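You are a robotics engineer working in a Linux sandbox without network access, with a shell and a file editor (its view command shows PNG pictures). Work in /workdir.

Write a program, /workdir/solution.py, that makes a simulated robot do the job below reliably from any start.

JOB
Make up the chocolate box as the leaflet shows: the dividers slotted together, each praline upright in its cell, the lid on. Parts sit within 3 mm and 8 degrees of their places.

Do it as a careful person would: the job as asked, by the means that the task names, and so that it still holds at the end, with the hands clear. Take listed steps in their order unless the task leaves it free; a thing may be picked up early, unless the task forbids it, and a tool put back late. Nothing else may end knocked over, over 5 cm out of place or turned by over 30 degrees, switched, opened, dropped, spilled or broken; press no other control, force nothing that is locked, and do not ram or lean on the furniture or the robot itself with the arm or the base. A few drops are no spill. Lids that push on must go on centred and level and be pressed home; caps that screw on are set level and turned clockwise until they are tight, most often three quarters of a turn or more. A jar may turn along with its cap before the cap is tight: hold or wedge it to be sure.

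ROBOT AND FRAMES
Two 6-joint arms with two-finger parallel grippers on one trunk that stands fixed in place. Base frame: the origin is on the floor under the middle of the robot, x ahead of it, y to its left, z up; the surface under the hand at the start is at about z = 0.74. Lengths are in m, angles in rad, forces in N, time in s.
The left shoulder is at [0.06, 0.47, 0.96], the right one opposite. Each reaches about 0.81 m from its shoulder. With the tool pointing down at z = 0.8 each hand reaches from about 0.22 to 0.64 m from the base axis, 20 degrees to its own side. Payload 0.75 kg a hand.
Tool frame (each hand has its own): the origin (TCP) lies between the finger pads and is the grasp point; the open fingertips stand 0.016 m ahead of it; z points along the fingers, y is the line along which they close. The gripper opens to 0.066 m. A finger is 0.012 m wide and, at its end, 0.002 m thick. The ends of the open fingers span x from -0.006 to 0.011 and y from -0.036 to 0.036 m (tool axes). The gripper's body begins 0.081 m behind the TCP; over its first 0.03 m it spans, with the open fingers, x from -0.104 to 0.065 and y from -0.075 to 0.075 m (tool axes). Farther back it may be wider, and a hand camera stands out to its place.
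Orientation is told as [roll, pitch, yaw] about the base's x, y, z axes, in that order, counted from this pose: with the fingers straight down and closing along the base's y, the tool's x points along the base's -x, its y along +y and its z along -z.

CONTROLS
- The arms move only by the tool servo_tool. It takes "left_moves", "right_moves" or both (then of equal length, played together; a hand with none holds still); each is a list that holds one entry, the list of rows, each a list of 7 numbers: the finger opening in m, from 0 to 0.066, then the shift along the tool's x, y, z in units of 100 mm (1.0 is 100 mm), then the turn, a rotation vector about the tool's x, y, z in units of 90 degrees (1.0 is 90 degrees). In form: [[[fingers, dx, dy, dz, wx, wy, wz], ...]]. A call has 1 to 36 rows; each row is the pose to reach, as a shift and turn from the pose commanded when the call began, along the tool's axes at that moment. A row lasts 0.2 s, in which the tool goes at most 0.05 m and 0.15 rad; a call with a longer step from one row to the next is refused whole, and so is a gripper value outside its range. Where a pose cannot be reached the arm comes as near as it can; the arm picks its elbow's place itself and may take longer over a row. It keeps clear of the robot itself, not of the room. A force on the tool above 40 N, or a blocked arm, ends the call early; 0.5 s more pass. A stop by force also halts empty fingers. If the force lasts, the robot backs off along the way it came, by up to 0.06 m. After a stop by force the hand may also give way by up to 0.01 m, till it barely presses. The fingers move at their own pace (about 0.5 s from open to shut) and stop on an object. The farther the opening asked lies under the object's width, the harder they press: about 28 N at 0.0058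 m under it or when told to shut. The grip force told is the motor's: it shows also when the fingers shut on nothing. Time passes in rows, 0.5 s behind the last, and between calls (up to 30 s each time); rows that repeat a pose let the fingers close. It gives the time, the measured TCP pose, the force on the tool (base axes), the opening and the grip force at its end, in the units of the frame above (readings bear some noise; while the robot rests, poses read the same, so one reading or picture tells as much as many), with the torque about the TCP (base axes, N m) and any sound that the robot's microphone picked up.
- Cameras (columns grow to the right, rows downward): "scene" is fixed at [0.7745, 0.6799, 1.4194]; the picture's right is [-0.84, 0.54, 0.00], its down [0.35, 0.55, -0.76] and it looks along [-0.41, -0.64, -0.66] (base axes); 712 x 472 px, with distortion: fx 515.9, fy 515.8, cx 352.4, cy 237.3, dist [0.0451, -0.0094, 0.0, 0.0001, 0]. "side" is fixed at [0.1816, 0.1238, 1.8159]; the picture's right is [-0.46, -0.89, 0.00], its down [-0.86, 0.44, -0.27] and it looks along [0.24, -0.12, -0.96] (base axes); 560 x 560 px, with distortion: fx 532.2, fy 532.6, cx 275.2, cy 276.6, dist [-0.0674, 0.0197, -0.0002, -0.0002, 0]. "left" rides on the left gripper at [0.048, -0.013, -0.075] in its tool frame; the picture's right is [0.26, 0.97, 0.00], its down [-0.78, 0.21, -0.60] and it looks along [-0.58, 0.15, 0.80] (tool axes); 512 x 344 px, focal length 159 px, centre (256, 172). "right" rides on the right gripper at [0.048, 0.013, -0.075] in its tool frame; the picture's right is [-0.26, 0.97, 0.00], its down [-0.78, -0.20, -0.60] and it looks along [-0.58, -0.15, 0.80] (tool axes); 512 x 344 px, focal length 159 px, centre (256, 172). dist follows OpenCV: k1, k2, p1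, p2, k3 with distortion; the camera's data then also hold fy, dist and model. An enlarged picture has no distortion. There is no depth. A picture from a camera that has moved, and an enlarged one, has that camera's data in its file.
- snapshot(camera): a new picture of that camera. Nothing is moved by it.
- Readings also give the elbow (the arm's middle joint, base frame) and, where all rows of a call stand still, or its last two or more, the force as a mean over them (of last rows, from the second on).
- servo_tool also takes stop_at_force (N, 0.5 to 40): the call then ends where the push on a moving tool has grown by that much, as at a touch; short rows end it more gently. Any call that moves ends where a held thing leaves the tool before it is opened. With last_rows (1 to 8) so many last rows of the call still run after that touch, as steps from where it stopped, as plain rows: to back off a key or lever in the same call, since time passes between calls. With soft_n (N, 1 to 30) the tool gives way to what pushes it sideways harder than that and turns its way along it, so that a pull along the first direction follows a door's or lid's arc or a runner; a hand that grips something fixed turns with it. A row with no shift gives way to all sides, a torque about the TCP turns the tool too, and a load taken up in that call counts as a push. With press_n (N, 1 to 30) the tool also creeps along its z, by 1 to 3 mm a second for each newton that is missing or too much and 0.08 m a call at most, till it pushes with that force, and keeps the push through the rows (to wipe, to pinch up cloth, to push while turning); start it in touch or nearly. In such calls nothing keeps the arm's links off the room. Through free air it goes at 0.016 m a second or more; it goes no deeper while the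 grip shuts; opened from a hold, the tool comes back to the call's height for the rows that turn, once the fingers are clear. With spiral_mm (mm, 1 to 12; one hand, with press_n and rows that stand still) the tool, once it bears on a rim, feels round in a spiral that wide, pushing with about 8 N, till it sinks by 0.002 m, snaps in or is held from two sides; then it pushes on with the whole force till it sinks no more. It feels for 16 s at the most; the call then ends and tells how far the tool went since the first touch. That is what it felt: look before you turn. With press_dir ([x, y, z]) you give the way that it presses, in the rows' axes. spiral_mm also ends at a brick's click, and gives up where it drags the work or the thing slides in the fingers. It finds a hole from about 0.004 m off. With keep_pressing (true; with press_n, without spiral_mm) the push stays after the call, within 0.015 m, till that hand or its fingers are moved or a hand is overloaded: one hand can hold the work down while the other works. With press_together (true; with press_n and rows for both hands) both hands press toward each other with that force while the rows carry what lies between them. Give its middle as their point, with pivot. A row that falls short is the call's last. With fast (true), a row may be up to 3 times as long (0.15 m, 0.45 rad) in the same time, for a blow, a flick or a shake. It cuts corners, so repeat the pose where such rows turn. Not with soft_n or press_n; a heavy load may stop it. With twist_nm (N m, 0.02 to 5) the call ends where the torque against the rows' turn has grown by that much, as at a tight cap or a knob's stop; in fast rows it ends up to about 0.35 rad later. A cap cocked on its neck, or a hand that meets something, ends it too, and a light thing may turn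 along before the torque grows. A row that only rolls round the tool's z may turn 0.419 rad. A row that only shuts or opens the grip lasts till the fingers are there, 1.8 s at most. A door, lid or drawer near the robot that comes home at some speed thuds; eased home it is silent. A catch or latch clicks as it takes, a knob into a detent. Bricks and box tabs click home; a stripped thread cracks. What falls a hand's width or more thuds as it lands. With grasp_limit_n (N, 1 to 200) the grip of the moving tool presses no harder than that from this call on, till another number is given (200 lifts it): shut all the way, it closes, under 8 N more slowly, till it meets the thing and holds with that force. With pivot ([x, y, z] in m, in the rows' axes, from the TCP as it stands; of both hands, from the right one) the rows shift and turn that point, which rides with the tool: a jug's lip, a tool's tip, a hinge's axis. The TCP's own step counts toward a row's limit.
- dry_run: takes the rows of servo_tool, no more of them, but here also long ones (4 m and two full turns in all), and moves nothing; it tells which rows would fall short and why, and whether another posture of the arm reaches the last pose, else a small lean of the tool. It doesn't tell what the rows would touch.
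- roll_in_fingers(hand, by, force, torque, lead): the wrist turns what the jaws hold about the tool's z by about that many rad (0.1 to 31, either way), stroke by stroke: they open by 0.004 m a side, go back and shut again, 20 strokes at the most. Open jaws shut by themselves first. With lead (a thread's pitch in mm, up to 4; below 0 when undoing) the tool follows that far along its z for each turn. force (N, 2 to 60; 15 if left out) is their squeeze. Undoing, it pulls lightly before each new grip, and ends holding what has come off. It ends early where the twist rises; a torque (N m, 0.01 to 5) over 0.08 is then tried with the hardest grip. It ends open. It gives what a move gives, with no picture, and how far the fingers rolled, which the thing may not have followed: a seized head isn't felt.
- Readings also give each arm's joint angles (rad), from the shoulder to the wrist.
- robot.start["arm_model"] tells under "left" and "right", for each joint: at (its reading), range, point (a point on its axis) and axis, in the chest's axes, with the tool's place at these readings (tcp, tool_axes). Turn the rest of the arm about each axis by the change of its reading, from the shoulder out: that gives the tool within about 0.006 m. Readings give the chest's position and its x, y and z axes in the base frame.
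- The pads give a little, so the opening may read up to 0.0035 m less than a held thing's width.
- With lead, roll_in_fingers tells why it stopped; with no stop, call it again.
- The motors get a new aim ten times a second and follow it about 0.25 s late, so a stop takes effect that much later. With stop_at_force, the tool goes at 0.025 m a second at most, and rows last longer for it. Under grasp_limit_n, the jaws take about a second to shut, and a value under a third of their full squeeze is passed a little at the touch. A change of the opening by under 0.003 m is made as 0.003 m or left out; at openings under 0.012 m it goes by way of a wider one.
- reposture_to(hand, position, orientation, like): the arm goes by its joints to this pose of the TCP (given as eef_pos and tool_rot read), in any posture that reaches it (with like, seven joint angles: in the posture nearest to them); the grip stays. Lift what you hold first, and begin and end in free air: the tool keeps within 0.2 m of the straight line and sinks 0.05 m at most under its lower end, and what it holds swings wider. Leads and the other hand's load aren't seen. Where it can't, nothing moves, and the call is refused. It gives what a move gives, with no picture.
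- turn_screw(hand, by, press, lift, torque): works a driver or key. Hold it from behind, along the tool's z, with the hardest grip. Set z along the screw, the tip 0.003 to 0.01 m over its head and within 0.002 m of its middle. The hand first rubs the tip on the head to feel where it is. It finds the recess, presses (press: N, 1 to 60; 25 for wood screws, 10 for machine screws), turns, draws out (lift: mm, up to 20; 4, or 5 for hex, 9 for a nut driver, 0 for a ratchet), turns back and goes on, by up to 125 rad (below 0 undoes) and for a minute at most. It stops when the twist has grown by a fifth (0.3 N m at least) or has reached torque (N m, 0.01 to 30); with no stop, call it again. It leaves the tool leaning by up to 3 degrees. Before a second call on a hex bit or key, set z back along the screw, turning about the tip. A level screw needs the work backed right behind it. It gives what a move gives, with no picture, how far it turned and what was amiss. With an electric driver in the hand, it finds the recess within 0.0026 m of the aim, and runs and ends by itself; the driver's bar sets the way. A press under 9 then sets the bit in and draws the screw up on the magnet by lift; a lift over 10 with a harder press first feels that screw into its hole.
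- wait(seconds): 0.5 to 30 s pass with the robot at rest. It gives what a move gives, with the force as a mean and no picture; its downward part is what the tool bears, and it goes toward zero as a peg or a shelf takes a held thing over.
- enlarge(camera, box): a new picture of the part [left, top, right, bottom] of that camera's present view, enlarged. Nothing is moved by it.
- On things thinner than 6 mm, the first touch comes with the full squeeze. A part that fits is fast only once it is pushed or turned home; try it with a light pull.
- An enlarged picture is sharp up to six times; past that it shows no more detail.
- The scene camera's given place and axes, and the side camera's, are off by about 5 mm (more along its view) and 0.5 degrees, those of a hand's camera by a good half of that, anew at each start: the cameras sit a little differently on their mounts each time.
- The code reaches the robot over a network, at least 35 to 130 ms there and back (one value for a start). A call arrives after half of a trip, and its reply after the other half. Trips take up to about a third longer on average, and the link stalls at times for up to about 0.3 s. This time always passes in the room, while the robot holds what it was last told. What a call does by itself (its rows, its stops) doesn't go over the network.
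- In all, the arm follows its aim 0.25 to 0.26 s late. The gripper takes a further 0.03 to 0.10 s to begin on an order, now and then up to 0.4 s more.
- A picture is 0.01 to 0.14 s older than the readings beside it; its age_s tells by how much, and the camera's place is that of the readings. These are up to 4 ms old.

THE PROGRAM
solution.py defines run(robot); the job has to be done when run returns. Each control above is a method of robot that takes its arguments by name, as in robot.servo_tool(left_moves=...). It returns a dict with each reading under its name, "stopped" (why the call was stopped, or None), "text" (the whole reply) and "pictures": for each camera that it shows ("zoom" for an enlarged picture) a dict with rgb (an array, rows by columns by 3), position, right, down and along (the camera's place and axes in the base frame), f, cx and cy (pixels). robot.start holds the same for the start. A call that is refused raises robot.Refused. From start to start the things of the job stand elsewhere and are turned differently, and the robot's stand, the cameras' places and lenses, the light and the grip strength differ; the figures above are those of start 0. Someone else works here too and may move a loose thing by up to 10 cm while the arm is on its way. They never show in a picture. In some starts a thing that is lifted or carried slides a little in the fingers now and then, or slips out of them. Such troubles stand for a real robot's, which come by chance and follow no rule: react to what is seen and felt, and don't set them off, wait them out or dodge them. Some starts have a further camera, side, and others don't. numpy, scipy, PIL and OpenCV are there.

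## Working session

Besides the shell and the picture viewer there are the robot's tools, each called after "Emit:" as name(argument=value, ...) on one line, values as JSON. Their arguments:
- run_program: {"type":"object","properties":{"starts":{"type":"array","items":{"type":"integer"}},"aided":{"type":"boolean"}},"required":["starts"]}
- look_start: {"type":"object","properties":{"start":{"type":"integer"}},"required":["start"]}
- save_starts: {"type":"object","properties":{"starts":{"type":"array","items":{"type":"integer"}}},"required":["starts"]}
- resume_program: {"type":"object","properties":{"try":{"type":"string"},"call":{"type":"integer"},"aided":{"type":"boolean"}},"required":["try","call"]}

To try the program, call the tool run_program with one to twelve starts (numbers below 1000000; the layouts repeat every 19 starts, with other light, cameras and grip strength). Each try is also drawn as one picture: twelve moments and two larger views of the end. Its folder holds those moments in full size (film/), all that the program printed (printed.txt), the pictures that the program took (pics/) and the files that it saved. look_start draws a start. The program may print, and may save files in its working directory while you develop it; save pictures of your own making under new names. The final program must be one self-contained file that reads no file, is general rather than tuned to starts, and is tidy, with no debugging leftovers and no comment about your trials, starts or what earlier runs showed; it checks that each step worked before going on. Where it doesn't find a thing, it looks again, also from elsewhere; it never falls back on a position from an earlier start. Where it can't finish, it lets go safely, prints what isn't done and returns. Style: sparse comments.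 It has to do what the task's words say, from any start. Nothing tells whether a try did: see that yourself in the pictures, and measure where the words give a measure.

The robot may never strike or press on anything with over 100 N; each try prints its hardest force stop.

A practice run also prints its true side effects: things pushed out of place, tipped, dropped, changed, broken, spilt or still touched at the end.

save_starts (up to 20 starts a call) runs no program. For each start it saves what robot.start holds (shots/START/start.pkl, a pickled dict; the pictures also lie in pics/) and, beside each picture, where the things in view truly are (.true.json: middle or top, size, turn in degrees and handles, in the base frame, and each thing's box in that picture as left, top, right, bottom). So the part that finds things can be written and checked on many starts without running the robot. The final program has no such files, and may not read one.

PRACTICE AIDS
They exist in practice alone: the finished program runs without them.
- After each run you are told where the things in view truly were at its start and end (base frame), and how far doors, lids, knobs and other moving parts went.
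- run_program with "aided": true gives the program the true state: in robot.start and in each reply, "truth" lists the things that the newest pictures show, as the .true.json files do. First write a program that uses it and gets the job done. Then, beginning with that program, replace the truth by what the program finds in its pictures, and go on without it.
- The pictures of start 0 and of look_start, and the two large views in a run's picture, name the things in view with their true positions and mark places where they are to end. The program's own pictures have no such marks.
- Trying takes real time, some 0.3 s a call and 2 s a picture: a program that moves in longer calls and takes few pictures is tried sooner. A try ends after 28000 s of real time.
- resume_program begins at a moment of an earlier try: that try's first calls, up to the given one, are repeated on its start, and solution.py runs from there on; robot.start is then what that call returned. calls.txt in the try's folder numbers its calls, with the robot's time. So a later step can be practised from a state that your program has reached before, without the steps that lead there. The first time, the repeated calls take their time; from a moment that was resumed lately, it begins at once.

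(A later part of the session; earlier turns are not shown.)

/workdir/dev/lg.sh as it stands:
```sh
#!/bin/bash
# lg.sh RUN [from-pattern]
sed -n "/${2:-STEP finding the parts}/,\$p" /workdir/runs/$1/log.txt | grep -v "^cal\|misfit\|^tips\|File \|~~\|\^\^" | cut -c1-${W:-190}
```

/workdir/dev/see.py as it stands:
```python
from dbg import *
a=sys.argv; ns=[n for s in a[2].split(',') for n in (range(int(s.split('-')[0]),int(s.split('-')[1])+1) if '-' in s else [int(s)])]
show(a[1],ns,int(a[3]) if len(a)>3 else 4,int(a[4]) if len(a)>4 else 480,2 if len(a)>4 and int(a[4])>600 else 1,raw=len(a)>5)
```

Emit:
run_program(starts=[45,53,61,68,76,77,78,79,80,81,82,83], aided=true)

```text
start 45: the program ran to its end; ended at 1053 s after 876 calls; force stops 0; side effects: none; picture: runs/025_start45/film.png
truly, at the start (base frame, m): chocolate box middle [0.497, 0.159, 0.755], turned -170.0 degrees; long divider middle [0.563, 0.4, 0.756], turned -89.0 degrees; short divider middle [0.492, 0.48, 0.756], turned -89.0 degrees; short divider middle [0.493, 0.36, 0.756], turned -89.0 degrees; short divider middle [0.428, 0.349, 0.756], turned -89.0 degrees; red praline middle [0.461, -0.217, 0.756], turned -42.0 degrees; gold praline middle [0.275, -0.088, 0.752], turned 93.0 degrees; blue praline middle [0.625, -0.021, 0.75], turned -8.0 degrees; white praline middle [0.558, -0.093, 0.756], turned 44.0 degrees; blue praline middle [0.404, -0.15, 0.757], turned -157.0 degrees; white praline middle [0.518, -0.24, 0.756], turned -8.0 degrees; gold praline middle [0.303, -0.133, 0.756], turned -149.0 degrees; red praline middle [0.486, -0.09, 0.756], turned -13.0 degrees; chocolate box lid middle [0.323, 0.502, 0.764], turned 88.0 degrees; chocolate box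 parts board middle [0.45, -0.163, 0.743], turned -87.0 degrees; chocolate box parts board middle [0.448, 0.419, 0.746], turned -89.0 degrees
truly, at the end (base frame, m): chocolate box middle [0.367, 0.059, 0.755], turned 151.0 degrees; long divider middle [0.368, 0.058, 0.753], turned -29.0 degrees; short divider middle [0.367, 0.059, 0.753], turned -119.0 degrees; short divider middle [0.402, 0.039, 0.753], turned 62.0 degrees; short divider middle [0.333, 0.077, 0.753], turned 61.0 degrees; red praline middle [0.325, 0.105, 0.753], turned 2.0 degrees; gold praline middle [0.376, 0.032, 0.753], turned -133.0 degrees; blue praline middle [0.306, 0.07, 0.754], turned -89.0 degrees; white praline middle [0.341, 0.051, 0.753], turned 70.0 degrees; blue praline middle [0.394, 0.067, 0.754], turned -140.0 degrees; white praline middle [0.43, 0.047, 0.753], turned 9.0 degrees; gold praline middle [0.36, 0.086, 0.753], turned -163.0 degrees; red praline middle [0.411, 0.012, 0.753], turned -42.0 degrees; chocolate box lid middle [0.367, 0.059, 0.776], turned -29.0 degrees; chocolate box parts board middle [0.447, 0.419, 0.746], turned -89.0 degrees; chocolate box parts board middle [0.45, -0.163, 0.743], turned -87.0 degrees
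The chocolate box is made up.

start 53: the program ran to its end; ended at 776 s after 642 calls; force stops 0; side effects: none; picture: runs/025_start53/film.png
truly, at the start (base frame, m): chocolate box middle [0.475, 0.146, 0.755], turned -54.0 degrees; long divider middle [0.563, 0.42, 0.756], turned -90.0 degrees; short divider middle [0.493, 0.5, 0.756], turned -90.0 degrees; short divider middle [0.493, 0.38, 0.756], turned -90.0 degrees; short divider middle [0.428, 0.37, 0.756], turned -90.0 degrees; red praline middle [0.454, -0.141, 0.756], turned -175.0 degrees; gold praline middle [0.516, -0.061, 0.756], turned -81.0 degrees; blue praline middle [0.473, -0.265, 0.757], turned 0.0 degrees; white praline middle [0.429, -0.269, 0.756], turned -166.0 degrees; blue praline middle [0.345, -0.084, 0.757], turned -169.0 degrees; white praline middle [0.567, -0.067, 0.756], turned -76.0 degrees; gold praline middle [0.314, 0.015, 0.752], turned 179.0 degrees; red praline middle [0.411, 0.004, 0.754], turned -44.0 degrees; chocolate box lid middle [0.35, 0.44, 0.765], turned -90.0 degrees; chocolate box parts board middle [0.448, 0.44, 0.746], turned -90.0 degrees; chocolate box parts board middle [0.429, -0.145, 0.743], turned -91.0 degrees
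truly, at the end (base frame, m): chocolate box middle [0.366, 0.099, 0.755], turned -23.0 degrees; long divider middle [0.365, 0.099, 0.753], turned -23.0 degrees; short divider middle [0.329, 0.114, 0.754], turned -113.0 degrees; short divider middle [0.365, 0.099, 0.753], turned 67.0 degrees; short divider middle [0.402, 0.084, 0.753], turned 67.0 degrees; red praline middle [0.319, 0.14, 0.753], turned -138.0 degrees; gold praline middle [0.355, 0.125, 0.753], turned -60.0 degrees; blue praline middle [0.392, 0.11, 0.754], turned 52.0 degrees; white praline middle [0.43, 0.093, 0.753], turned -128.0 degrees; blue praline middle [0.302, 0.105, 0.754], turned -145.0 degrees; white praline middle [0.34, 0.089, 0.753], turned -55.0 degrees; gold praline middle [0.377, 0.073, 0.753], turned 158.0 degrees; red praline middle [0.413, 0.057, 0.753], turned -85.0 degrees; chocolate box lid middle [0.366, 0.098, 0.776], turned -23.0 degrees; chocolate box parts board middle [0.446, 0.44, 0.746], turned -90.0 degrees; chocolate box parts board middle [0.429, -0.145, 0.743], turned -91.0 degrees
The chocolate box is made up.

start 61: the program ran to its end; ended at 756 s after 624 calls; force stops 0; side effects: none; picture: runs/025_start61/film.png
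truly, at the start (base frame, m): chocolate box middle [0.498, 0.15, 0.755], turned 138.0 degrees; long divider middle [0.539, 0.391, 0.756], turned -93.0 degrees; short divider middle [0.473, 0.474, 0.756], turned -93.0 degrees; short divider middle [0.467, 0.354, 0.756], turned -93.0 degrees; short divider middle [0.402, 0.348, 0.756], turned -93.0 degrees; red praline middle [0.33, -0.011, 0.756], turned 171.0 degrees; gold praline middle [0.404, -0.213, 0.756], turned -50.0 degrees; blue praline middle [0.594, -0.226, 0.757], turned 154.0 degrees; white praline middle [0.414, -0.277, 0.756], turned -54.0 degrees; blue praline middle [0.459, -0.21, 0.757], turned -151.0 degrees; white praline middle [0.39, -0.005, 0.756], turned 64.0 degrees; gold praline middle [0.595, -0.165, 0.756], turned 29.0 degrees; red praline middle [0.544, -0.14, 0.756], turned 108.0 degrees; chocolate box lid middle [0.363, 0.488, 0.765], turned -29.0 degrees; chocolate box parts board middle [0.459, -0.148, 0.743], turned -97.0 degrees; chocolate box parts board middle [0.425, 0.417, 0.746], turned -93.0 degrees
truly, at the end (base frame, m): chocolate box middle [0.384, 0.083, 0.755], turned 148.0 degrees; long divider middle [0.384, 0.083, 0.753], turned -32.0 degrees; short divider middle [0.384, 0.083, 0.753], turned -124.0 degrees; short divider middle [0.418, 0.062, 0.753], turned 58.0 degrees; short divider middle [0.349, 0.104, 0.754], turned 60.0 degrees; red praline middle [0.343, 0.131, 0.753], turned -175.0 degrees; gold praline middle [0.378, 0.112, 0.753], turned -6.0 degrees; blue praline middle [0.322, 0.098, 0.754], turned -158.0 degrees; white praline middle [0.446, 0.069, 0.753], turned -28.0 degrees; blue praline middle [0.411, 0.09, 0.754], turned -137.0 degrees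; white praline middle [0.356, 0.077, 0.753], turned 63.0 degrees; gold praline middle [0.39, 0.056, 0.753], turned 53.0 degrees; red praline middle [0.424, 0.034, 0.753], turned 121.0 degrees; chocolate box lid middle [0.383, 0.083, 0.776], turned -32.0 degrees; chocolate box parts board middle [0.425, 0.417, 0.746], turned -93.0 degrees; chocolate box parts board middle [0.459, -0.148, 0.743], turned -97.0 degrees
The chocolate box is made up.

start 68: the program ran to its end; ended at 812 s after 692 calls; force stops 0; side effects: none; picture: runs/025_start68/film.png
truly, at the start (base frame, m): chocolate box middle [0.428, 0.139, 0.755], turned -126.0 degrees; long divider middle [0.517, 0.431, 0.756], turned -79.0 degrees; short divider middle [0.433, 0.496, 0.756], turned -79.0 degrees; short divider middle [0.455, 0.378, 0.756], turned -79.0 degrees; short divider middle [0.393, 0.356, 0.756], turned -79.0 degrees; red praline middle [0.558, 0.011, 0.754], turned -88.0 degrees; gold praline middle [0.312, -0.265, 0.756], turned -143.0 degrees; blue praline middle [0.399, -0.248, 0.757], turned 4.0 degrees; white praline middle [0.31, -0.035, 0.756], turned 141.0 degrees; blue praline middle [0.363, -0.205, 0.757], turned -176.0 degrees; white praline middle [0.473, -0.224, 0.756], turned -6.0 degrees; gold praline middle [0.472, -0.013, 0.756], turned 63.0 degrees; red praline middle [0.274, -0.144, 0.756], turned 13.0 degrees; chocolate box lid middle [0.303, 0.51, 0.765], turned 91.0 degrees; chocolate box parts board middle [0.407, -0.141, 0.743], turned -88.0 degrees; chocolate box parts board middle [0.4, 0.429, 0.746], turned -79.0 degrees
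truly, at the end (base frame, m): chocolate box middle [0.318, 0.074, 0.755], turned 150.0 degrees; long divider middle [0.318, 0.074, 0.753], turned -29.0 degrees; short divider middle [0.318, 0.075, 0.753], turned 60.0 degrees; short divider middle [0.353, 0.055, 0.753], turned 60.0 degrees; short divider middle [0.283, 0.094, 0.754], turned 61.0 degrees; red praline middle [0.36, 0.026, 0.753], turned -88.0 degrees; gold praline middle [0.31, 0.102, 0.753], turned -127.0 degrees; blue praline middle [0.257, 0.087, 0.754], turned 80.0 degrees; white praline middle [0.291, 0.068, 0.753], turned -180.0 degrees; blue praline middle [0.346, 0.082, 0.754], turned -161.0 degrees; white praline middle [0.381, 0.062, 0.753], turned 9.0 degrees; gold praline middle [0.325, 0.047, 0.753], turned 77.0 degrees; red praline middle [0.275, 0.119, 0.753], turned 14.0 degrees; chocolate box lid middle [0.318, 0.074, 0.776], turned -30.0 degrees; chocolate box parts board middle [0.399, 0.429, 0.746], turned -79.0 degrees; chocolate box parts board middle [0.407, -0.141, 0.743], turned -88.0 degrees
The chocolate box is made up.

start 76: the program ran to its end; ended at 770 s after 627 calls; force stops 0; side effects: none; picture: runs/025_start76/film.png
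truly, at the start (base frame, m): chocolate box middle [0.457, 0.015, 0.755], turned -112.0 degrees; long divider middle [0.558, 0.288, 0.756], turned -102.0 degrees; short divider middle [0.506, 0.38, 0.756], turned -102.0 degrees; short divider middle [0.481, 0.263, 0.756], turned -102.0 degrees; short divider middle [0.416, 0.267, 0.756], turned -102.0 degrees; red praline middle [0.374, -0.179, 0.756], turned -118.0 degrees; gold praline middle [0.29, -0.15, 0.753], turned -178.0 degrees; blue praline middle [0.31, -0.216, 0.757], turned -153.0 degrees; white praline middle [0.507, -0.338, 0.756], turned 77.0 degrees; blue praline middle [0.583, -0.22, 0.757], turned -34.0 degrees; white praline middle [0.521, -0.279, 0.756], turned 93.0 degrees; gold praline middle [0.326, -0.328, 0.756], turned 179.0 degrees; red praline middle [0.418, -0.289, 0.756], turned 136.0 degrees; chocolate box lid middle [0.354, 0.351, 0.765], turned -102.0 degrees; chocolate box parts board middle [0.456, -0.265, 0.743], turned -77.0 degrees; chocolate box parts board middle [0.45, 0.331, 0.746], turned -102.0 degrees
truly, at the end (base frame, m): chocolate box middle [0.307, 0.028, 0.755], turned -91.0 degrees; long divider middle [0.306, 0.029, 0.754], turned -91.0 degrees; short divider middle [0.306, 0.028, 0.753], turned -1.0 degrees; short divider middle [0.307, 0.068, 0.753], turned 179.0 degrees; short divider middle [0.306, -0.011, 0.753], turned 179.0 degrees; red praline middle [0.287, -0.032, 0.753], turned -119.0 degrees; gold praline middle [0.289, 0.007, 0.753], turned 127.0 degrees; blue praline middle [0.328, 0.007, 0.754], turned -153.0 degrees; white praline middle [0.327, -0.032, 0.753], turned 107.0 degrees; blue praline middle [0.289, 0.087, 0.754], turned 41.0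 degrees; white praline middle [0.288, 0.049, 0.753], turned 107.0 degrees; gold praline middle [0.329, 0.049, 0.753], turned -167.0 degrees; red praline middle [0.329, 0.087, 0.753], turned 164.0 degrees; chocolate box lid middle [0.307, 0.029, 0.776], turned -91.0 degrees; chocolate box parts board middle [0.447, 0.332, 0.746], turned -102.0 degrees; chocolate box parts board middle [0.456, -0.265, 0.743], turned -77.0 degrees
The chocolate box is made up.

start 77: the program ran to its end; ended at 766 s after 654 calls; force stops 0; side effects: none; picture: runs/025_start77/film.png
truly, at the start (base frame, m): chocolate box middle [0.522, 0.037, 0.755], turned 97.0 degrees; long divider middle [0.62, 0.272, 0.756], turned -90.0 degrees; short divider middle [0.55, 0.352, 0.756], turned -90.0 degrees; short divider middle [0.551, 0.232, 0.756], turned -90.0 degrees; short divider middle [0.486, 0.222, 0.756], turned -90.0 degrees; red praline middle [0.489, -0.145, 0.75], turned 105.0 degrees; gold praline middle [0.549, -0.206, 0.756], turned -149.0 degrees; blue praline middle [0.435, -0.294, 0.757], turned 80.0 degrees; white praline middle [0.358, -0.25, 0.756], turned 101.0 degrees; blue praline middle [0.5, -0.248, 0.757], turned 15.0 degrees; white praline middle [0.557, -0.425, 0.756], turned 144.0 degrees; gold praline middle [0.415, -0.351, 0.756], turned 154.0 degrees; red praline middle [0.41, -0.233, 0.756], turned 51.0 degrees; chocolate box lid middle [0.424, 0.406, 0.765], turned -96.0 degrees; chocolate box parts board middle [0.505, 0.292, 0.746], turned -90.0 degrees; chocolate box parts board middle [0.507, -0.302, 0.743], turned -89.0 degrees
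truly, at the end (base frame, m): chocolate box middle [0.367, 0.043, 0.755], turned 89.0 degrees; long divider middle [0.367, 0.043, 0.753], turned -91.0 degrees; short divider middle [0.367, 0.043, 0.753], turned 178.0 degrees; short divider middle [0.366, 0.003, 0.753], turned 179.0 degrees; short divider middle [0.368, 0.083, 0.754], turned 179.0 degrees; red praline middle [0.346, -0.016, 0.753], turned 104.0 degrees; gold praline middle [0.346, 0.023, 0.753], turned -151.0 degrees; white praline middle [0.386, -0.017, 0.753], turned 116.0 degrees; blue praline middle [0.347, 0.103, 0.754], turned 104.0 degrees; white praline middle [0.347, 0.062, 0.753], turned -112.0 degrees; gold praline middle [0.387, 0.063, 0.753], turned -165.0 degrees; red praline middle [0.388, 0.102, 0.753], turned 71.0 degrees; chocolate box lid middle [0.366, 0.044, 0.776], turned -91.0 degrees; chocolate box parts board middle [0.507, -0.302, 0.743], turned -89.0 degrees; chocolate box parts board middle [0.503, 0.292, 0.746], turned -90.0 degrees
The chocolate box is made up.

start 78: the program ran to its end; ended at 759 s after 654 calls; force stops 0; side effects: none; picture: runs/025_start78/film.png
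truly, at the start (base frame, m): chocolate box middle [0.465, 0.044, 0.755], turned -91.0 degrees; long divider middle [0.55, 0.292, 0.756], turned -90.0 degrees; short divider middle [0.48, 0.372, 0.756], turned -90.0 degrees; short divider middle [0.479, 0.252, 0.756], turned -90.0 degrees; short divider middle [0.414, 0.243, 0.756], turned -90.0 degrees; red praline middle [0.318, -0.335, 0.756], turned 123.0 degrees; gold praline middle [0.449, -0.388, 0.753], turned -113.0 degrees; blue praline middle [0.52, -0.281, 0.757], turned -40.0 degrees; white praline middle [0.332, -0.274, 0.756], turned 103.0 degrees; blue praline middle [0.396, -0.355, 0.757], turned -33.0 degrees; white praline middle [0.313, -0.232, 0.756], turned -174.0 degrees; gold praline middle [0.435, -0.196, 0.756], turned -34.0 degrees; red praline middle [0.586, -0.277, 0.756], turned 94.0 degrees; chocolate box lid middle [0.312, 0.249, 0.764], turned 93.0 degrees; chocolate box parts board middle [0.448, -0.24, 0.743], turned -90.0 degrees; chocolate box parts board middle [0.435, 0.313, 0.746], turned -90.0 degrees
truly, at the end (base frame, m): chocolate box middle [0.314, 0.021, 0.755], turned -92.0 degrees; long divider middle [0.315, 0.021, 0.753], turned -92.0 degrees; short divider middle [0.315, 0.021, 0.753], turned 178.0 degrees; short divider middle [0.313, -0.019, 0.753], turned 178.0 degrees; short divider middle [0.316, 0.062, 0.753], turned 178.0 degrees; red praline middle [0.338, 0.081, 0.753], turned -179.0 degrees; gold praline middle [0.295, 0.002, 0.753], turned -157.0 degrees; blue praline middle [0.298, 0.081, 0.754], turned 30.0 degrees; white praline middle [0.331, -0.04, 0.753], turned 116.0 degrees; blue praline middle [0.335, 0.001, 0.754], turned -4.0 degrees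; white praline middle [0.295, 0.042, 0.753], turned 168.0 degrees; gold praline middle [0.335, 0.041, 0.753], turned -21.0 degrees; red praline middle [0.293, -0.037, 0.753], turned 107.0 degrees; chocolate box lid middle [0.314, 0.022, 0.776], turned 88.0 degrees; chocolate box parts board middle [0.438, 0.313, 0.746], turned -90.0 degrees; chocolate box parts board middle [0.448, -0.24, 0.743], turned -90.0 degrees
The chocolate box is made up.

start 79: the program ran to its end; ended at 938 s after 781 calls; force stops 0; side effects: none; picture: runs/025_start79/film.png
truly, at the start (base frame, m): chocolate box middle [0.515, 0.121, 0.755], turned 157.0 degrees; long divider middle [0.574, 0.383, 0.756], turned -86.0 degrees; short divider middle [0.499, 0.457, 0.756], turned -86.0 degrees; short divider middle [0.507, 0.338, 0.756], turned -86.0 degrees; short divider middle [0.443, 0.323, 0.756], turned -86.0 degrees; red praline middle [0.27, -0.236, 0.751], turned 93.0 degrees; gold praline middle [0.491, -0.261, 0.756], turned 99.0 degrees; blue praline middle [0.329, -0.06, 0.757], turned -134.0 degrees; white praline middle [0.466, -0.023, 0.75], turned -46.0 degrees; blue praline middle [0.56, -0.239, 0.757], turned 115.0 degrees; white praline middle [0.394, -0.108, 0.756], turned 106.0 degrees; gold praline middle [0.41, -0.236, 0.756], turned -143.0 degrees; red praline middle [0.367, -0.323, 0.756], turned 57.0 degrees; chocolate box lid middle [0.36, 0.387, 0.765], turned -86.0 degrees; chocolate box parts board middle [0.451, -0.199, 0.743], turned -95.0 degrees; chocolate box parts board middle [0.458, 0.394, 0.746], turned -86.0 degrees
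truly, at the end (base frame, m): chocolate box middle [0.364, 0.06, 0.755], turned 151.0 degrees; long divider middle [0.364, 0.06, 0.753], turned -29.0 degrees; short divider middle [0.364, 0.06, 0.753], turned 62.0 degrees; short divider middle [0.329, 0.079, 0.754], turned 60.0 degrees; short divider middle [0.399, 0.041, 0.753], turned 59.0 degrees; red praline middle [0.406, 0.013, 0.753], turned 79.0 degrees; gold praline middle [0.372, 0.033, 0.753], turned 131.0 degrees; blue praline middle [0.392, 0.068, 0.754], turned -133.0 degrees; white praline middle [0.337, 0.052, 0.753], turned -105.0 degrees; blue praline middle [0.302, 0.071, 0.754], turned 173.0 degrees; white praline middle [0.426, 0.048, 0.753], turned 108.0 degrees; gold praline middle [0.356, 0.087, 0.753], turned -112.0 degrees; red praline middle [0.322, 0.107, 0.753], turned 91.0 degrees; chocolate box lid middle [0.363, 0.059, 0.776], turned -29.0 degrees; chocolate box parts board middle [0.462, 0.394, 0.746], turned -86.0 degrees; chocolate box parts board middle [0.451, -0.199, 0.743], turned -95.0 degrees
The chocolate box is made up.

start 80: the program ran to its end; ended at 741 s after 658 calls; force stops 0; side effects: none; picture: runs/025_start80/film.png
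truly, at the start (base frame, m): chocolate box middle [0.498, 0.15, 0.755], turned 138.0 degrees; long divider middle [0.539, 0.391, 0.756], turned -93.0 degrees; short divider middle [0.473, 0.474, 0.756], turned -93.0 degrees; short divider middle [0.467, 0.355, 0.756], turned -93.0 degrees; short divider middle [0.402, 0.348, 0.756], turned -93.0 degrees; red praline middle [0.33, -0.011, 0.756], turned 171.0 degrees; gold praline middle [0.404, -0.213, 0.756], turned -50.0 degrees; blue praline middle [0.594, -0.225, 0.757], turned 154.0 degrees; white praline middle [0.414, -0.277, 0.756], turned -54.0 degrees; blue praline middle [0.459, -0.209, 0.757], turned -151.0 degrees; white praline middle [0.39, -0.005, 0.756], turned 64.0 degrees; gold praline middle [0.595, -0.165, 0.756], turned 29.0 degrees; red praline middle [0.544, -0.14, 0.756], turned 108.0 degrees; chocolate box lid middle [0.363, 0.488, 0.765], turned -28.0 degrees; chocolate box parts board middle [0.459, -0.148, 0.743], turned -97.0 degrees; chocolate box parts board middle [0.425, 0.417, 0.746], turned -93.0 degrees
truly, at the end (base frame, m): chocolate box middle [0.385, 0.079, 0.755], turned 149.0 degrees; long divider middle [0.386, 0.079, 0.753], turned -31.0 degrees; short divider middle [0.386, 0.079, 0.753], turned -121.0 degrees; short divider middle [0.42, 0.058, 0.753], turned 59.0 degrees; short divider middle [0.351, 0.1, 0.754], turned 59.0 degrees; red praline middle [0.344, 0.127, 0.753], turned -175.0 degrees; gold praline middle [0.378, 0.107, 0.753], turned -5.0 degrees; blue praline middle [0.323, 0.093, 0.754], turned -161.0 degrees; white praline middle [0.447, 0.066, 0.753], turned -26.0 degrees; blue praline middle [0.412, 0.086, 0.754], turned -137.0 degrees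; white praline middle [0.359, 0.074, 0.753], turned 65.0 degrees; gold praline middle [0.391, 0.052, 0.753], turned 59.0 degrees; red praline middle [0.426, 0.031, 0.753], turned 122.0 degrees; chocolate box lid middle [0.384, 0.079, 0.776], turned -31.0 degrees; chocolate box parts board middle [0.424, 0.417, 0.746], turned -93.0 degrees; chocolate box parts board middle [0.459, -0.148, 0.743], turned -97.0 degrees
The chocolate box is made up.

start 81: the program ran to its end; ended at 873 s after 712 calls; force stops 0; side effects: none; picture: runs/025_start81/film.png
truly, at the start (base frame, m): chocolate box middle [0.491, 0.096, 0.755], turned -26.0 degrees; long divider middle [0.572, 0.341, 0.756], turned -87.0 degrees; short divider middle [0.497, 0.417, 0.756], turned -87.0 degrees; short divider middle [0.504, 0.297, 0.756], turned -87.0 degrees; short divider middle [0.44, 0.284, 0.756], turned -87.0 degrees; red praline middle [0.36, -0.317, 0.756], turned -16.0 degrees; gold praline middle [0.561, -0.235, 0.756], turned -120.0 degrees; blue praline middle [0.465, -0.129, 0.757], turned 67.0 degrees; white praline middle [0.597, -0.033, 0.75], turned 165.0 degrees; blue praline middle [0.448, -0.336, 0.757], turned 11.0 degrees; white praline middle [0.573, -0.172, 0.756], turned 21.0 degrees; gold praline middle [0.467, -0.278, 0.756], turned -116.0 degrees; red praline middle [0.3, -0.325, 0.756], turned -123.0 degrees; chocolate box lid middle [0.374, 0.418, 0.765], turned -174.0 degrees; chocolate box parts board middle [0.443, -0.208, 0.743], turned -91.0 degrees; chocolate box parts board middle [0.456, 0.355, 0.746], turned -87.0 degrees
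truly, at the end (base frame, m): chocolate box middle [0.31, 0.026, 0.755], turned -91.0 degrees; long divider middle [0.311, 0.026, 0.753], turned -91.0 degrees; short divider middle [0.311, 0.027, 0.753], turned 178.0 degrees; short divider middle [0.312, 0.066, 0.753], turned 179.0 degrees; short divider middle [0.31, -0.013, 0.753], turned 179.0 degrees; red praline middle [0.291, -0.034, 0.753], turned -1.0 degrees; gold praline middle [0.291, 0.006, 0.753], turned -106.0 degrees; blue praline middle [0.292, 0.086, 0.754], turned 126.0 degrees; white praline middle [0.292, 0.046, 0.753], turned 73.0 degrees; blue praline middle [0.33, 0.005, 0.754], turned 40.0 degrees; white praline middle [0.33, -0.034, 0.753], turned 46.0 degrees; gold praline middle [0.332, 0.045, 0.753], turned -102.0 degrees; red praline middle [0.332, 0.085, 0.753], turned -64.0 degrees; chocolate box lid middle [0.311, 0.026, 0.776], turned 89.0 degrees; chocolate box parts board middle [0.455, 0.355, 0.746], turned -87.0 degrees; chocolate box parts board middle [0.442, -0.208, 0.743], turned -92.0 degrees
The chocolate box is made up.

start 82: the program ran to its end; ended at 884 s after 747 calls; force stops 0; side effects: none; picture: runs/025_start82/film.png
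truly, at the start (base frame, m): chocolate box middle [0.502, 0.14, 0.755], turned -114.0 degrees; long divider middle [0.613, 0.37, 0.756], turned -90.0 degrees; short divider middle [0.543, 0.45, 0.756], turned -90.0 degrees; short divider middle [0.543, 0.33, 0.756], turned -90.0 degrees; short divider middle [0.478, 0.32, 0.756], turned -90.0 degrees; red praline middle [0.537, -0.17, 0.756], turned 89.0 degrees; gold praline middle [0.356, -0.039, 0.753], turned -109.0 degrees; blue praline middle [0.339, -0.269, 0.755], turned 108.0 degrees; white praline middle [0.6, -0.213, 0.756], turned -158.0 degrees; blue praline middle [0.362, -0.186, 0.757], turned -68.0 degrees; white praline middle [0.46, -0.158, 0.756], turned -105.0 degrees; gold praline middle [0.659, -0.154, 0.753], turned 170.0 degrees; red praline middle [0.483, -0.337, 0.754], turned -6.0 degrees; chocolate box lid middle [0.399, 0.379, 0.765], turned 91.0 degrees; chocolate box parts board middle [0.498, -0.19, 0.743], turned -90.0 degrees; chocolate box parts board middle [0.498, 0.39, 0.746], turned -90.0 degrees
truly, at the end (base frame, m): chocolate box middle [0.402, 0.07, 0.755], turned -31.0 degrees; long divider middle [0.402, 0.07, 0.753], turned -31.0 degrees; short divider middle [0.403, 0.07, 0.753], turned 59.0 degrees; short divider middle [0.437, 0.049, 0.753], turned 58.0 degrees; short divider middle [0.368, 0.091, 0.753], turned 58.0 degrees; red praline middle [0.361, 0.118, 0.753], turned 143.0 degrees; gold praline middle [0.395, 0.098, 0.753], turned -153.0 degrees; blue praline middle [0.342, 0.084, 0.754], turned -179.0 degrees; white praline middle [0.376, 0.066, 0.753], turned -124.0 degrees; blue praline middle [0.43, 0.076, 0.754], turned -38.0 degrees; white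 praline middle [0.465, 0.055, 0.753], turned -106.0 degrees; gold praline middle [0.41, 0.042, 0.753], turned -137.0 degrees; red praline middle [0.444, 0.022, 0.753], turned -53.0 degrees; chocolate box lid middle [0.402, 0.069, 0.776], turned 149.0 degrees; chocolate box parts board middle [0.493, 0.39, 0.746], turned -90.0 degrees; chocolate box parts board middle [0.498, -0.19, 0.743], turned -90.0 degrees
The chocolate box is made up.

start 83: the program ran to its end; ended at 1378 s after 1121 calls; force stops 0; side effects: none; picture: runs/025_start83/film.png
truly, at the start (base frame, m): chocolate box middle [0.497, 0.159, 0.755], turned -170.0 degrees; long divider middle [0.563, 0.4, 0.756], turned -89.0 degrees; short divider middle [0.492, 0.48, 0.756], turned -89.0 degrees; short divider middle [0.493, 0.36, 0.756], turned -89.0 degrees; short divider middle [0.428, 0.349, 0.756], turned -89.0 degrees; red praline middle [0.461, -0.217, 0.756], turned -42.0 degrees; gold praline middle [0.275, -0.088, 0.752], turned 93.0 degrees; blue praline middle [0.625, -0.021, 0.75], turned -8.0 degrees; white praline middle [0.558, -0.093, 0.756], turned 44.0 degrees; blue praline middle [0.404, -0.15, 0.757], turned -157.0 degrees; white praline middle [0.518, -0.24, 0.756], turned -8.0 degrees; gold praline middle [0.303, -0.133, 0.756], turned -149.0 degrees; red praline middle [0.486, -0.09, 0.756], turned -13.0 degrees; chocolate box lid middle [0.323, 0.502, 0.764], turned 88.0 degrees; chocolate box parts board middle [0.45, -0.163, 0.743], turned -87.0 degrees; chocolate box parts board middle [0.448, 0.419, 0.746], turned -89.0 degrees
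truly, at the end (base frame, m): chocolate box middle [0.356, 0.071, 0.755], turned 150.0 degrees; long divider middle [0.355, 0.07, 0.753], turned -29.0 degrees; short divider middle [0.355, 0.07, 0.753], turned -136.0 degrees; short divider middle [0.39, 0.05, 0.753], turned 60.0 degrees; short divider middle [0.32, 0.089, 0.754], turned 74.0 degrees; red praline middle [0.338, 0.101, 0.753], turned -1.0 degrees; gold praline middle [0.346, 0.089, 0.77], turned 173.0 degrees; blue praline middle [0.295, 0.082, 0.754], turned 47.0 degrees; white praline middle [0.328, 0.064, 0.753], turned 61.0 degrees; blue praline middle [0.39, 0.079, 0.754], turned -139.0 degrees; white praline middle [0.418, 0.058, 0.753], turned 8.0 degrees; gold praline middle [0.364, 0.097, 0.755], turned -145.0 degrees; red praline middle [0.313, 0.118, 0.753], turned 17.0 degrees; chocolate box lid middle [0.32, 0.503, 0.764], turned 87.0 degrees; chocolate box parts board middle [0.444, 0.419, 0.746], turned -89.0 degrees; chocolate box parts board middle [0.436, -0.188, 0.743], turned -92.0 degrees
Stopped: a praline is not found. Not done: the pralines, checking the dividers, the lid.
```

```bash
cd /workdir; ls runs/025_start83 | head -20; python3 dev/st.py 025; W=200 dev/lg.sh 025_start83 "STEP the pralines" | grep -v "trim\|watch\|^  box" | head -120
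```

```text
calls.txt
film
film.png
log.txt
pics
printed.txt
solution.py
z.pkl
025_start45 long 0.5 | seats 00010 | pral 1.8 0.7 0.3 0.9 1.6 1.3 1.4 1.4 | shorts [0.0, 1.0, 0.0] | stops 0 | lid 1 <[0.  0.  0.5] [-0.1 -0.1 -0. ]> 0.9 0.0 [([0.36
025_start53 long 0.6 | seats 0000 | pral 0.6 0.4 1.2 1.3 1.3 1.7 0.5 1.6 | shorts [0.0, 0.0, 0.0] | stops 0 | lid 1 <[0.  0.  0.7] [ 0.  0. -0.]> 0.88 0.0 [([0.366,
025_start61 long 1.1 0.5 | seats 00000 | pral 1.1 1.8 0.5 0.4 1.1 0.9 0.9 1.5 | shorts [-2.0, 0.0, 2.0] | stops 0 | lid 1 <[0. 0. 1.] [-0.4  0.1  0. ]> 0.86 0.0 [([0.384,
025_start68 long 0.6 | seats 0000 | pral 1.5 0.6 1.0 1.1 1.9 2.2 0.4 0.5 | shorts [0.0, 0.0, 1.0] | stops 1 | lid 1 <[0.  0.  1.6] [ 0.3  0.1 -0. ]> 0.88 0.0 [([0.3
025_start76 long 1.0 | seats 0000 | pral 1.1 0.3 0.8 0.4 1.3 0.1 2.6 0.3 | shorts [0.0, 0.0, 0.0] | stops 0 | lid 1 <[0.  0.  1.2] [ 0.4 -0.3  0. ]> 0.92 0.0 [([0.3
025_start77 long 2.1 0.8 | seats 00000 | pral 1.4 0.6 0.6 1.6 0.7 0.7 0.6 0.6 | shorts [-1.0, 0.0, 0.0] | stops 0 | lid 1 <[0. 0. 1.] [ 0.1  0.  -0. ]> 0.89 0.0 [([0.367,
025_start78 long 0.8 | seats 0000 | pral 0.7 0.7 0.7 2.2 1.6 0.7 0.8 1.1 | shorts [0.0, 0.0, 1.0] | stops 0 | lid 1 <[0.  0.  1.3] [ 0.5 -0.   0. ]> 0.89 0.0 [([0.3
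025_start79 long 0.8 | seats 0001230123 | pral 2.0 1.3 1.4 1.0 0.8 0.1 1.0 2.2 | shorts [0.0, -1.0, -2.0] | stops 0 | lid 1 <[0.  0.  0.9] [ 0.1 -0.   0. ]> 0.89 0.0 [([0.3
025_start80 long 1.5 0.8 | seats 00000 | pral 1.6 0.4 0.6 0.1 0.8 2.5 0.4 0.9 | shorts [0.0, 0.0, 0.0] | stops 0 | lid 1 <[0.  0.  0.8] [-0.   0.1  0. ]> 0.86 0.0 [([0.3
025_start81 long 0.9 | seats 0000 | pral 0.5 0.9 0.7 0.3 0.1 1.1 1.1 | shorts [-1.0, 0.0, 0.0] | stops 0 | lid 1 <[0.  0.  1.5] [ 0.  0. -0.]> 0.9 0.0 [([0.31, 0
025_start82 long 0.4 | seats 0000 | pral 0.4 1.1 1.2 1.6 0.9 2.9 0.6 0.4 | shorts [0.0, 0.0, 0.0] | stops 0 | lid 1 <[0.  0.  1.2] [-0.2  0.   0. ]> 0.84 0.0 [([0.4
025_start83 long 0.8 | seats 00100 | pral 1.4 10.6 7.8 1.2 1.6 0.9 | shorts [-16.0, 0.0, 14.0] | stops 4 | lid 0 []
93 true sd [1.1  1.41] mean [ 0.15 -0.17] seen sd [1.09 0.97] seen-true sd [0.67 1.06]
release sd [0.38 0.4 ] opened sd [0.57 0.89] seen-opened [1.02 1.21] seen-release [1.13 0.97]
1 true rms 0.8813280492726772 seen-true 0.9091443660172291 share [0.56 0.73]
2 true rms 1.717050048648908 seen-true 1.1630497764965588 share [0.35 0.75]
3 true rms 1.3751679739296356 seen-true 0.9161924992337439 share [0.31 0.39]
4 true rms 0.9531745205714779 seen-true 0.5555196516175943 share [0.6  0.72]
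STEP the pralines 452.9
PACK 1 [-60.   20.   14.2] 4.2 [array([60., 20.]), array([105.,  20.])]
take 1 133 [-0.31 -0.3   0.17] 3 0.87 0.86
  gripped 24.2 [ 2.81 -0.   17.17] 3.9
STOP right stopped in row 16 (right hand): the held thing left the tool; the commanded pose is now the measured one [-1.4 -4.8  0. ] 473.5 <[314.5 112.2 818.3] [-99.9 129.4  17.4]>
anchor right [-0.  -0.1 -0.2  0.   0.2  0. ] [[0.1, -0.2, -0.0, -0.1, -0.0, 0.3], [0.0, -0.3, 0.3, -0.2, -0.2, 0.1]] None
examine [135, 136] [666. 260. 754.] 4 [682.27 259.72 754.8 ] 67 -0.41 0.12
examine [137, 138] [630.  18. 754.] 4 [636.85  32.17 744.21] 50 -0.18 0.04
examine [139, 140] [422. 342. 754.] 4 [435.6  388.02 755.39] 67 -0.34 0.0
examine [141, 142] [258.  76. 754.] 1 [276.13  75.27 754.28] 21 0.17 0.08
examine [143, 144] [484. 352. 754.] 4 [491.14 386.06 759.36] 59 -0.35 0.01
examine [145, 146] [636.  72. 754.] 4 [656.92  89.34 734.66] 48 -0.35 0.02
no view of [484. 454. 754.]
examine [147, 148] [422. 320. 754.] 4 [423.59 292.61 762.38] 80 -0.52 0.0
examine [149, 150] [484. 330. 754.] 4 [470.01 282.31 772.04] 58 -0.61 0.01
examine [151, 152] [550. 352. 754.] 4 [574.62 401.3  756.87] 57 -0.25 0.02
examine [153, 154] [706.  14. 754.] 4 [737.02  39.28 743.69] 68 0.13 0.0
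examine [156, 157] [322. 388. 754.] 1 [312.27 390.78 764.88] 51 0.06 0.07
examine [175, 176] [422. 360. 754.] 4 [433.38 396.25 755.93] 80 -0.35 0.0
no view of [558. 432. 754.]
examine [177, 178] [490. 370. 754.] 4 [505.08 414.59 754.07] 80 -0.29 0.0
no view of [490. 466. 754.]
no view of [490. 488. 754.]
PACK 1 [-60.   20.   14.2] 4.2 [array([75., 20.]), array([105.,  20.])]
take 1 179 [ 0.43  0.18 -0.9 ] 3 0.87 0.88
  gripped 24.6 [ 3.02 -0.   16.01] 4.4
  in hand 181 24.6 [ 3.02 -0.   16.01] [ 5.94 -0.54 16.81] 2 0.78
  release 11.5 [ 0.47 -0.38 12.74] [-2.  -3.3  3.2]
  opened 27.6 [ 0.65 -0.44 12.06]
  LANDED 1 183 [ 0.87 -0.23  0.05] 0.76 67 ('TRUE', ([0.6, 1.3], 0), [0, 0, 3])
PACK 2 [-20.   20.   14.2] 3.6 [array([105.,  20.]), array([90., 20.])]
take 2 184 [ 0.07 -0.93  0.76] 2 0.84 0.86
  gripped 24.2 [ 2.06 -0.   16.8 ] 5.5
  in hand 186 24.2 [ 2.06 -0.   16.8 ] [ 2.49 -0.2  16.36] 1 0.8
  release 11.8 [ 0.59  0.44 11.92] [ -8.2 -14.8   7.2]
  opened 28.5 [ 4.47  0.74 11.87]
  LANDED 2 188 [4.2  0.79 0.01] 0.06 5 ('TRUE', ([-9.6, -2.4], 0), [-18, 0, 15])
  LANDED 2 190 [ 3.3  -1.04 -0.  ] 0.09 7 ('TRUE', ([-9.6, -2.4], 0), [-18, 0, 15])
  LANDED 2 192 [-2.07 -0.3   0.  ] 0.11 7 ('TRUE', ([-9.7, -2.5], 0), [-18, 0, 15])
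  LANDED 2 194 [-8.59 -2.25 -0.02] 0.15 9 ('TRUE', ([-9.7, -2.4], 0), [-18, 0, 15])
examine [196, 197] [652. 152. 754.] 4 [645.54 157.97 754.01] 70 -0.45 0.0
examine [198, 199] [422. 330. 754.] 4 [423.67 300.72 762.89] 80 -0.53 0.0
examine [200, 201] [262.  94. 754.] 4 [260.23 110.27 759.8 ] 36 0.32 0.03
no view of [550. 354. 754.]
examine [202, 203] [486. 340. 754.] 4 [431.81 238.86 809.42] 80 -1.13 0.0
examine [204, 205] [422. 352. 754.] 4 [431.22 385.21 756.88] 67 -0.36 0.0
examine [206, 207] [260.  62. 754.] 1 [277.51  68.65 747.17] 14 0.26 0.06
no view of [484. 456. 754.]
examine [208, 209] [486. 362. 754.] 4 [502.18 406.96 754.07] 80 -0.31 0.0
no view of [486. 478. 754.]
examine [211, 212] [634.  16. 754.] 4 [633.38  23.75 752.46] 52 -0.14 0.05
no view of [558. 432. 754.]
no view of [490. 464. 754.]
no view of [558. 364. 754.]
no view of [692. 418. 754.]
stand_up 92 [  7.   0. -40.] [ 480. -380.  740.]
take 2 230 [-0.3   0.    0.48] 92 0.9 0.82
  gripped 24.4 [ 1.96 -0.   11.47] 3.9
examine [231, 232] [ 480. -380.  751.] 2 [ 478.17 -377.71  754.09] 75 1.01 0.82
stand_up 75 [330.  35. -40.] [ 480. -380.  740.]
take 2 233 [-1.21  0.46  0.41] 73 0.98 0.88
  gripped 24.4 [ 2.52 -0.   11.9 ] 3.4
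examine [234, 235] [ 480. -380.  751.] 2 [ 479.9  -379.33  751.64] 2 0.96 0.81
PACK 2 [-20.   20.   14.2] 3.7 [array([45., 20.]), array([90., 20.])]
take 2 236 [-1.08 -0.23  1.04] 1 0.97 0.87
  gripped 24.8 [ 1.73  0.   17.11] 4.2
  in hand 238 24.8 [ 1.73  0.   17.11] [ 2.92  0.23 16.98] 3 0.81
  release 11.0 [-0.97  0.62 12.44] [ 4.7 13.6 -1.2]
  opened 28.1 [ 0.32 -0.99 10.94]
  LANDED 2 240 [ 5.35 -3.8  -0.01] 0.35 24 ('TRUE', ([2.9, -10.2], 53), [-21, 0, 16])
PACK 3 [20.  20.  14.2] 3.6 [array([75., 20.]), array([90., 20.])]
take 3 241 [-0.56 -0.67  0.62] 3 0.78 0.77
  gripped 24.4 [ 2.37  0.   16.17] 3.0
  in hand 243 23.9 [ 2.37  0.   16.17] [ 3.33 -0.27 16.31] 1 0.78
STOP right stopped in row 1 (right hand): the held thing left the tool; the commanded pose is now the measured one [-3.1 -4.2  0.9] 916.6 <[387.3  71.1 780.6] [-80.9 139.7  13.7]>
STOP right stopped in row 4 (right hand): the held thing left the tool; the commanded pose is now the measured one [ 3.8  5.3 -0.5] 918.3 <[385.8  67.3 789.9] [-81.5 140.9  12.7]>
anchor right [ 0.  -0.  -0.1 -0.3  0.1  0.1] [[0.2, -0.1, -0.1, 0.2, -0.1, 0.4], [0.0, 0.0, 0.0, -0.5, -0.1, -0.2]] None
  LANDED 3 245 [6.12 3.97 0.05] 0.5 37 ('TRUE', ([6.6, 4.1], 0), [-18, 0, 14])
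PACK 4 [60.  20.  14.2] 4.1 [array([59., 20.]), array([75., 20.])]
take 4 246 [-1.12 -0.24  1.78] 0 0.47 0.86
  gripped 24.8 [ 1.7   0.   16.36] 3.6
  in hand 248 24.8 [ 1.7   0.   16.36] [ 2.99 -0.37 15.37] 1 0.8
  release 13.8 [ 0.48 -0.76 13.5 ] [ -7.7 -12.2   2.4]
  opened 27.8 [ 0.34 -0.73 13.3 ]
  LANDED 4 250 [ 0.71 -0.96  0.14] 0.72 62 ('TRUE', ([1.2, -0.3], 0), [-18, 0, 14])
stand_up 3 [38. 20. 15.] [ 378. -230.  746.]
take 4 251 [-0.98 -0.49  1.42] 2 0.18 0.89
  gripped 24.8 [ 1.96  0.   12.51] 3.7
examine [252, 253] [ 378. -230.  757.] 4 [ 376.67 -229.68  757.98] 2 0.73 0.78
stand_up 133 [ 45.  50. -40.] [ 480. -380.  740.]
take 3 254 [-0.75 -0.12  0.83] 131 1.04 0.85
  gripped 25.8 [ 2.92  0.   12.47] 3.1
STOP right stopped in row 11 (right hand): the held thing left the tool; the commanded pose is now the measured one [-10.4  -6.3   2.4] 994.0 <[ 561.4 -181.8  765.1] [-77.1 155.7   5. ]>
anchor right [-0.  -0.3 -0.3 -0.   0.2 -0.1] [[0.1, -0.3, -0.3, 0.2, 0.1, 0.3], [-0.0, 0.0, 0.1, -0.2, -0.3, -0.3]] None
examine [256, 257] [ 570. -162.  754.] 3 [ 571.6  -162.54  757.57] 138 1.04 0.8
examine [258, 259] [692.   4. 754.] 4 [705.65  21.02 739.98] 62 -0.28 0.0
examine [260, 261] [ 568. -320.  754.] 4 [ 568.48 -324.38  718.31] 21 -0.28 0.0
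examine [263, 264] [638.  20. 754.] 4 [631.44  23.03 757.02] 63 -0.14 0.03
examine [282, 283] [ 360. -248.  754.] 4 [ 358.85 -247.54  758.35] 4 0.76 0.79
examine [284, 285] [424. 338. 754.] 4 [414.13 331.73 773.02] 58 -0.44 0.0
examine [286, 287] [422. 360. 754.] 4 [431.95 396.6  756.1 ] 67 -0.35 0.0
no view of [558. 432. 754.]
examine [288, 289] [492. 350. 754.] 4 [504.17 381.2  756.68] 58 -0.36 0.03
no view of [490. 486. 754.]
no view of [490. 464. 754.]
no view of [490. 372. 754.]
no view of [558. 364. 754.]
no view of [692. 416. 754.]
examine [290, 291] [260.  56. 754.] 1 [271.16  64.66 760.14] 25 0.14 0.07
examine [292, 293] [ 258. -540.  754.] 4 [ 247.64 -529.02  740.9 ] 13 -0.26 0.0
stand_up 138 [ 98.  50. -40.] [ 480. -380.  740.]
take 3 294 [ 0.62 -1.5   1.01] 137 0.83 0.92
  gripped 26.0 [ 3.37  0.   12.13] 3.2
examine [295, 296] [ 480. -380.  751.] 3 [ 478.07 -378.24  754.44] 76 0.82 0.77
stand_up 76 [ 82.  35. -40.] [ 480. -380.  740.]
take 3 297 [ 0.7   0.61 -0.9 ] 72 0.64 0.77
  gripped 24.4 [ 2.29  0.   12.48] 4.3
examine [298, 299] [ 480. -380.  751.] 3 [ 478.94 -378.82  750.69] 1 0.7 0.75
PACK 3 [-60.  -20.   14.2] 3.2 [array([45., 10.]), array([-240.,   10.])]
take 3 300 [ 0.01 -0.41  0.35] 1 0.66 0.8
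```

```bash
cd /workdir; W=200 dev/lg.sh 025_start83 "STEP the pralines" | grep -v "examine\|no view" | sed -n 1,48p;  cd dev; python3 see.py 025_start83 133,134,179-190 4 480
```

```text
STEP the pralines 452.9
PACK 1 [-60.   20.   14.2] 4.2 [array([60., 20.]), array([105.,  20.])]
take 1 133 [-0.31 -0.3   0.17] 3 0.87 0.86
     trim 0 True [-0.2 -0.  -0.3  0.1] [-0.2 -0.  -0.3] [-0.2 -0.  -0.3]
  gripped 24.2 [ 2.81 -0.   17.17] 3.9
STOP right stopped in row 16 (right hand): the held thing left the tool; the commanded pose is now the measured one [-1.4 -4.8  0. ] 473.5 <[314.5 112.2 818.3] [-99.9 129.4  17.4]>
anchor right [-0.  -0.1 -0.2  0.   0.2  0. ] [[0.1, -0.2, -0.0, -0.1, -0.0, 0.3], [0.0, -0.3, 0.3, -0.2, -0.2, 0.1]] None
PACK 1 [-60.   20.   14.2] 4.2 [array([75., 20.]), array([105.,  20.])]
take 1 179 [ 0.43  0.18 -0.9 ] 3 0.87 0.88
     trim 1 True [-0.4 -0.8 -0.2  0.2] [-0.4 -0.8 -0.2] [ 0.3 -0.2  1.2]
  gripped 24.6 [ 3.02 -0.   16.01] 4.4
  watch 180 <[360.1  64.8 740.7] [ -0.4   0.  -29.9]> 0.82 185
  in hand 181 24.6 [ 3.02 -0.   16.01] [ 5.94 -0.54 16.81] 2 0.78
     trim 3 True [-0.6  0.2  0.6  0.2] [-1.3  0.2  0. ] [1.9 1.4 1.5]
     trim 1 True [ 0.3  0.4 -0.7  0.1] [ 0.2  0.4 -1. ] [ 0.3  0.5 -0.7]
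  release 11.5 [ 0.47 -0.38 12.74] [-2.  -3.3  3.2]
  opened 27.6 [ 0.65 -0.44 12.06]
  watch 182 <[359.9  65.7 741.2] [ -0.4   0.1 -29.8]> 0.89 238
  LANDED 1 183 [ 0.87 -0.23  0.05] 0.76 67 ('TRUE', ([0.6, 1.3], 0), [0, 0, 3])
PACK 2 [-20.   20.   14.2] 3.6 [array([105.,  20.]), array([90., 20.])]
take 2 184 [ 0.07 -0.93  0.76] 2 0.84 0.86
     trim 0 True [ 0.6 -0.6  0.3 -0. ] [ 0.6 -0.6  0.3] [ 0.6 -0.6  0.3]
  gripped 24.2 [ 2.06 -0.   16.8 ] 5.5
  watch 185 <[359.7  65.6 740.5] [ -0.2   0.2 -29.8]> 0.94 304
  in hand 186 24.2 [ 2.06 -0.   16.8 ] [ 2.49 -0.2  16.36] 1 0.8
     trim 4 True [-0.4  1.3 -0.3  0.1] [-0.4  1.3 -0.3] [ 0.3  2.  -0. ]
     trim 9 True [-0.5  0.6  0.3  0.6] [-3.4  0.5 -5.9] [-0.5  1.2  0.3]
  release 11.8 [ 0.59  0.44 11.92] [ -8.2 -14.8   7.2]
  opened 28.5 [ 4.47  0.74 11.87]
  watch 187 <[358.1  66.7 740.8] [ -0.1   0.1 -29.7]> 0.94 324
  LANDED 2 188 [4.2  0.79 0.01] 0.06 5 ('TRUE', ([-9.6, -2.4], 0), [-18, 0, 15])
  watch 189 <[358.2  66.6 740.7] [  0.    0.1 -29.7]> 0.94 331
  LANDED 2 190 [ 3.3  -1.04 -0.  ] 0.09 7 ('TRUE', ([-9.6, -2.4], 0), [-18, 0, 15])
  watch 191 <[358.4  66.8 740.5] [ -0.2  -0.2 -29.9]> 0.92 268
  LANDED 2 192 [-2.07 -0.3   0.  ] 0.11 7 ('TRUE', ([-9.7, -2.5], 0), [-18, 0, 15])
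  watch 193 <[358.4  66.9 740.4] [  0.3  -0.1 -29.8]> 0.88 309
  LANDED 2 194 [-8.59 -2.25 -0.02] 0.15 9 ('TRUE', ([-9.7, -2.4], 0), [-18, 0, 15])
stand_up 92 [  7.   0. -40.] [ 480. -380.  740.]
take 2 230 [-0.3   0.    0.48] 92 0.9 0.82
     trim 7 True [-0.2 -0.9  0.5  0.6] [-1.1 -2.   0.5] [ 1.  -0.8  1.6]
  gripped 24.4 [ 1.96 -0.   11.47] 3.9
     trim 3 True [-1.7 -0.9 -1.5  0.1] [-1.8 -0.9 -1.8] [-1.6 -0.6 -1.5]
stand_up 75 [330.  35. -40.] [ 480. -380.  740.]
take 2 233 [-1.21  0.46  0.41] 73 0.98 0.88
     trim 0 True [-0.4 -0.3  0.1  0.3] [-0.4 -0.3  0.1] [-0.4 -0.3  0.1]
  gripped 24.4 [ 2.52 -0.   11.9 ] 3.4
     trim 0 True [-0.4 -1.1 -0.8  0.1] [-0.4 -1.1 -0.8] [-0.4 -1.1 -0.8]
PACK 2 [-20.   20.   14.2] 3.7 [array([45., 20.]), array([90., 20.])]
```

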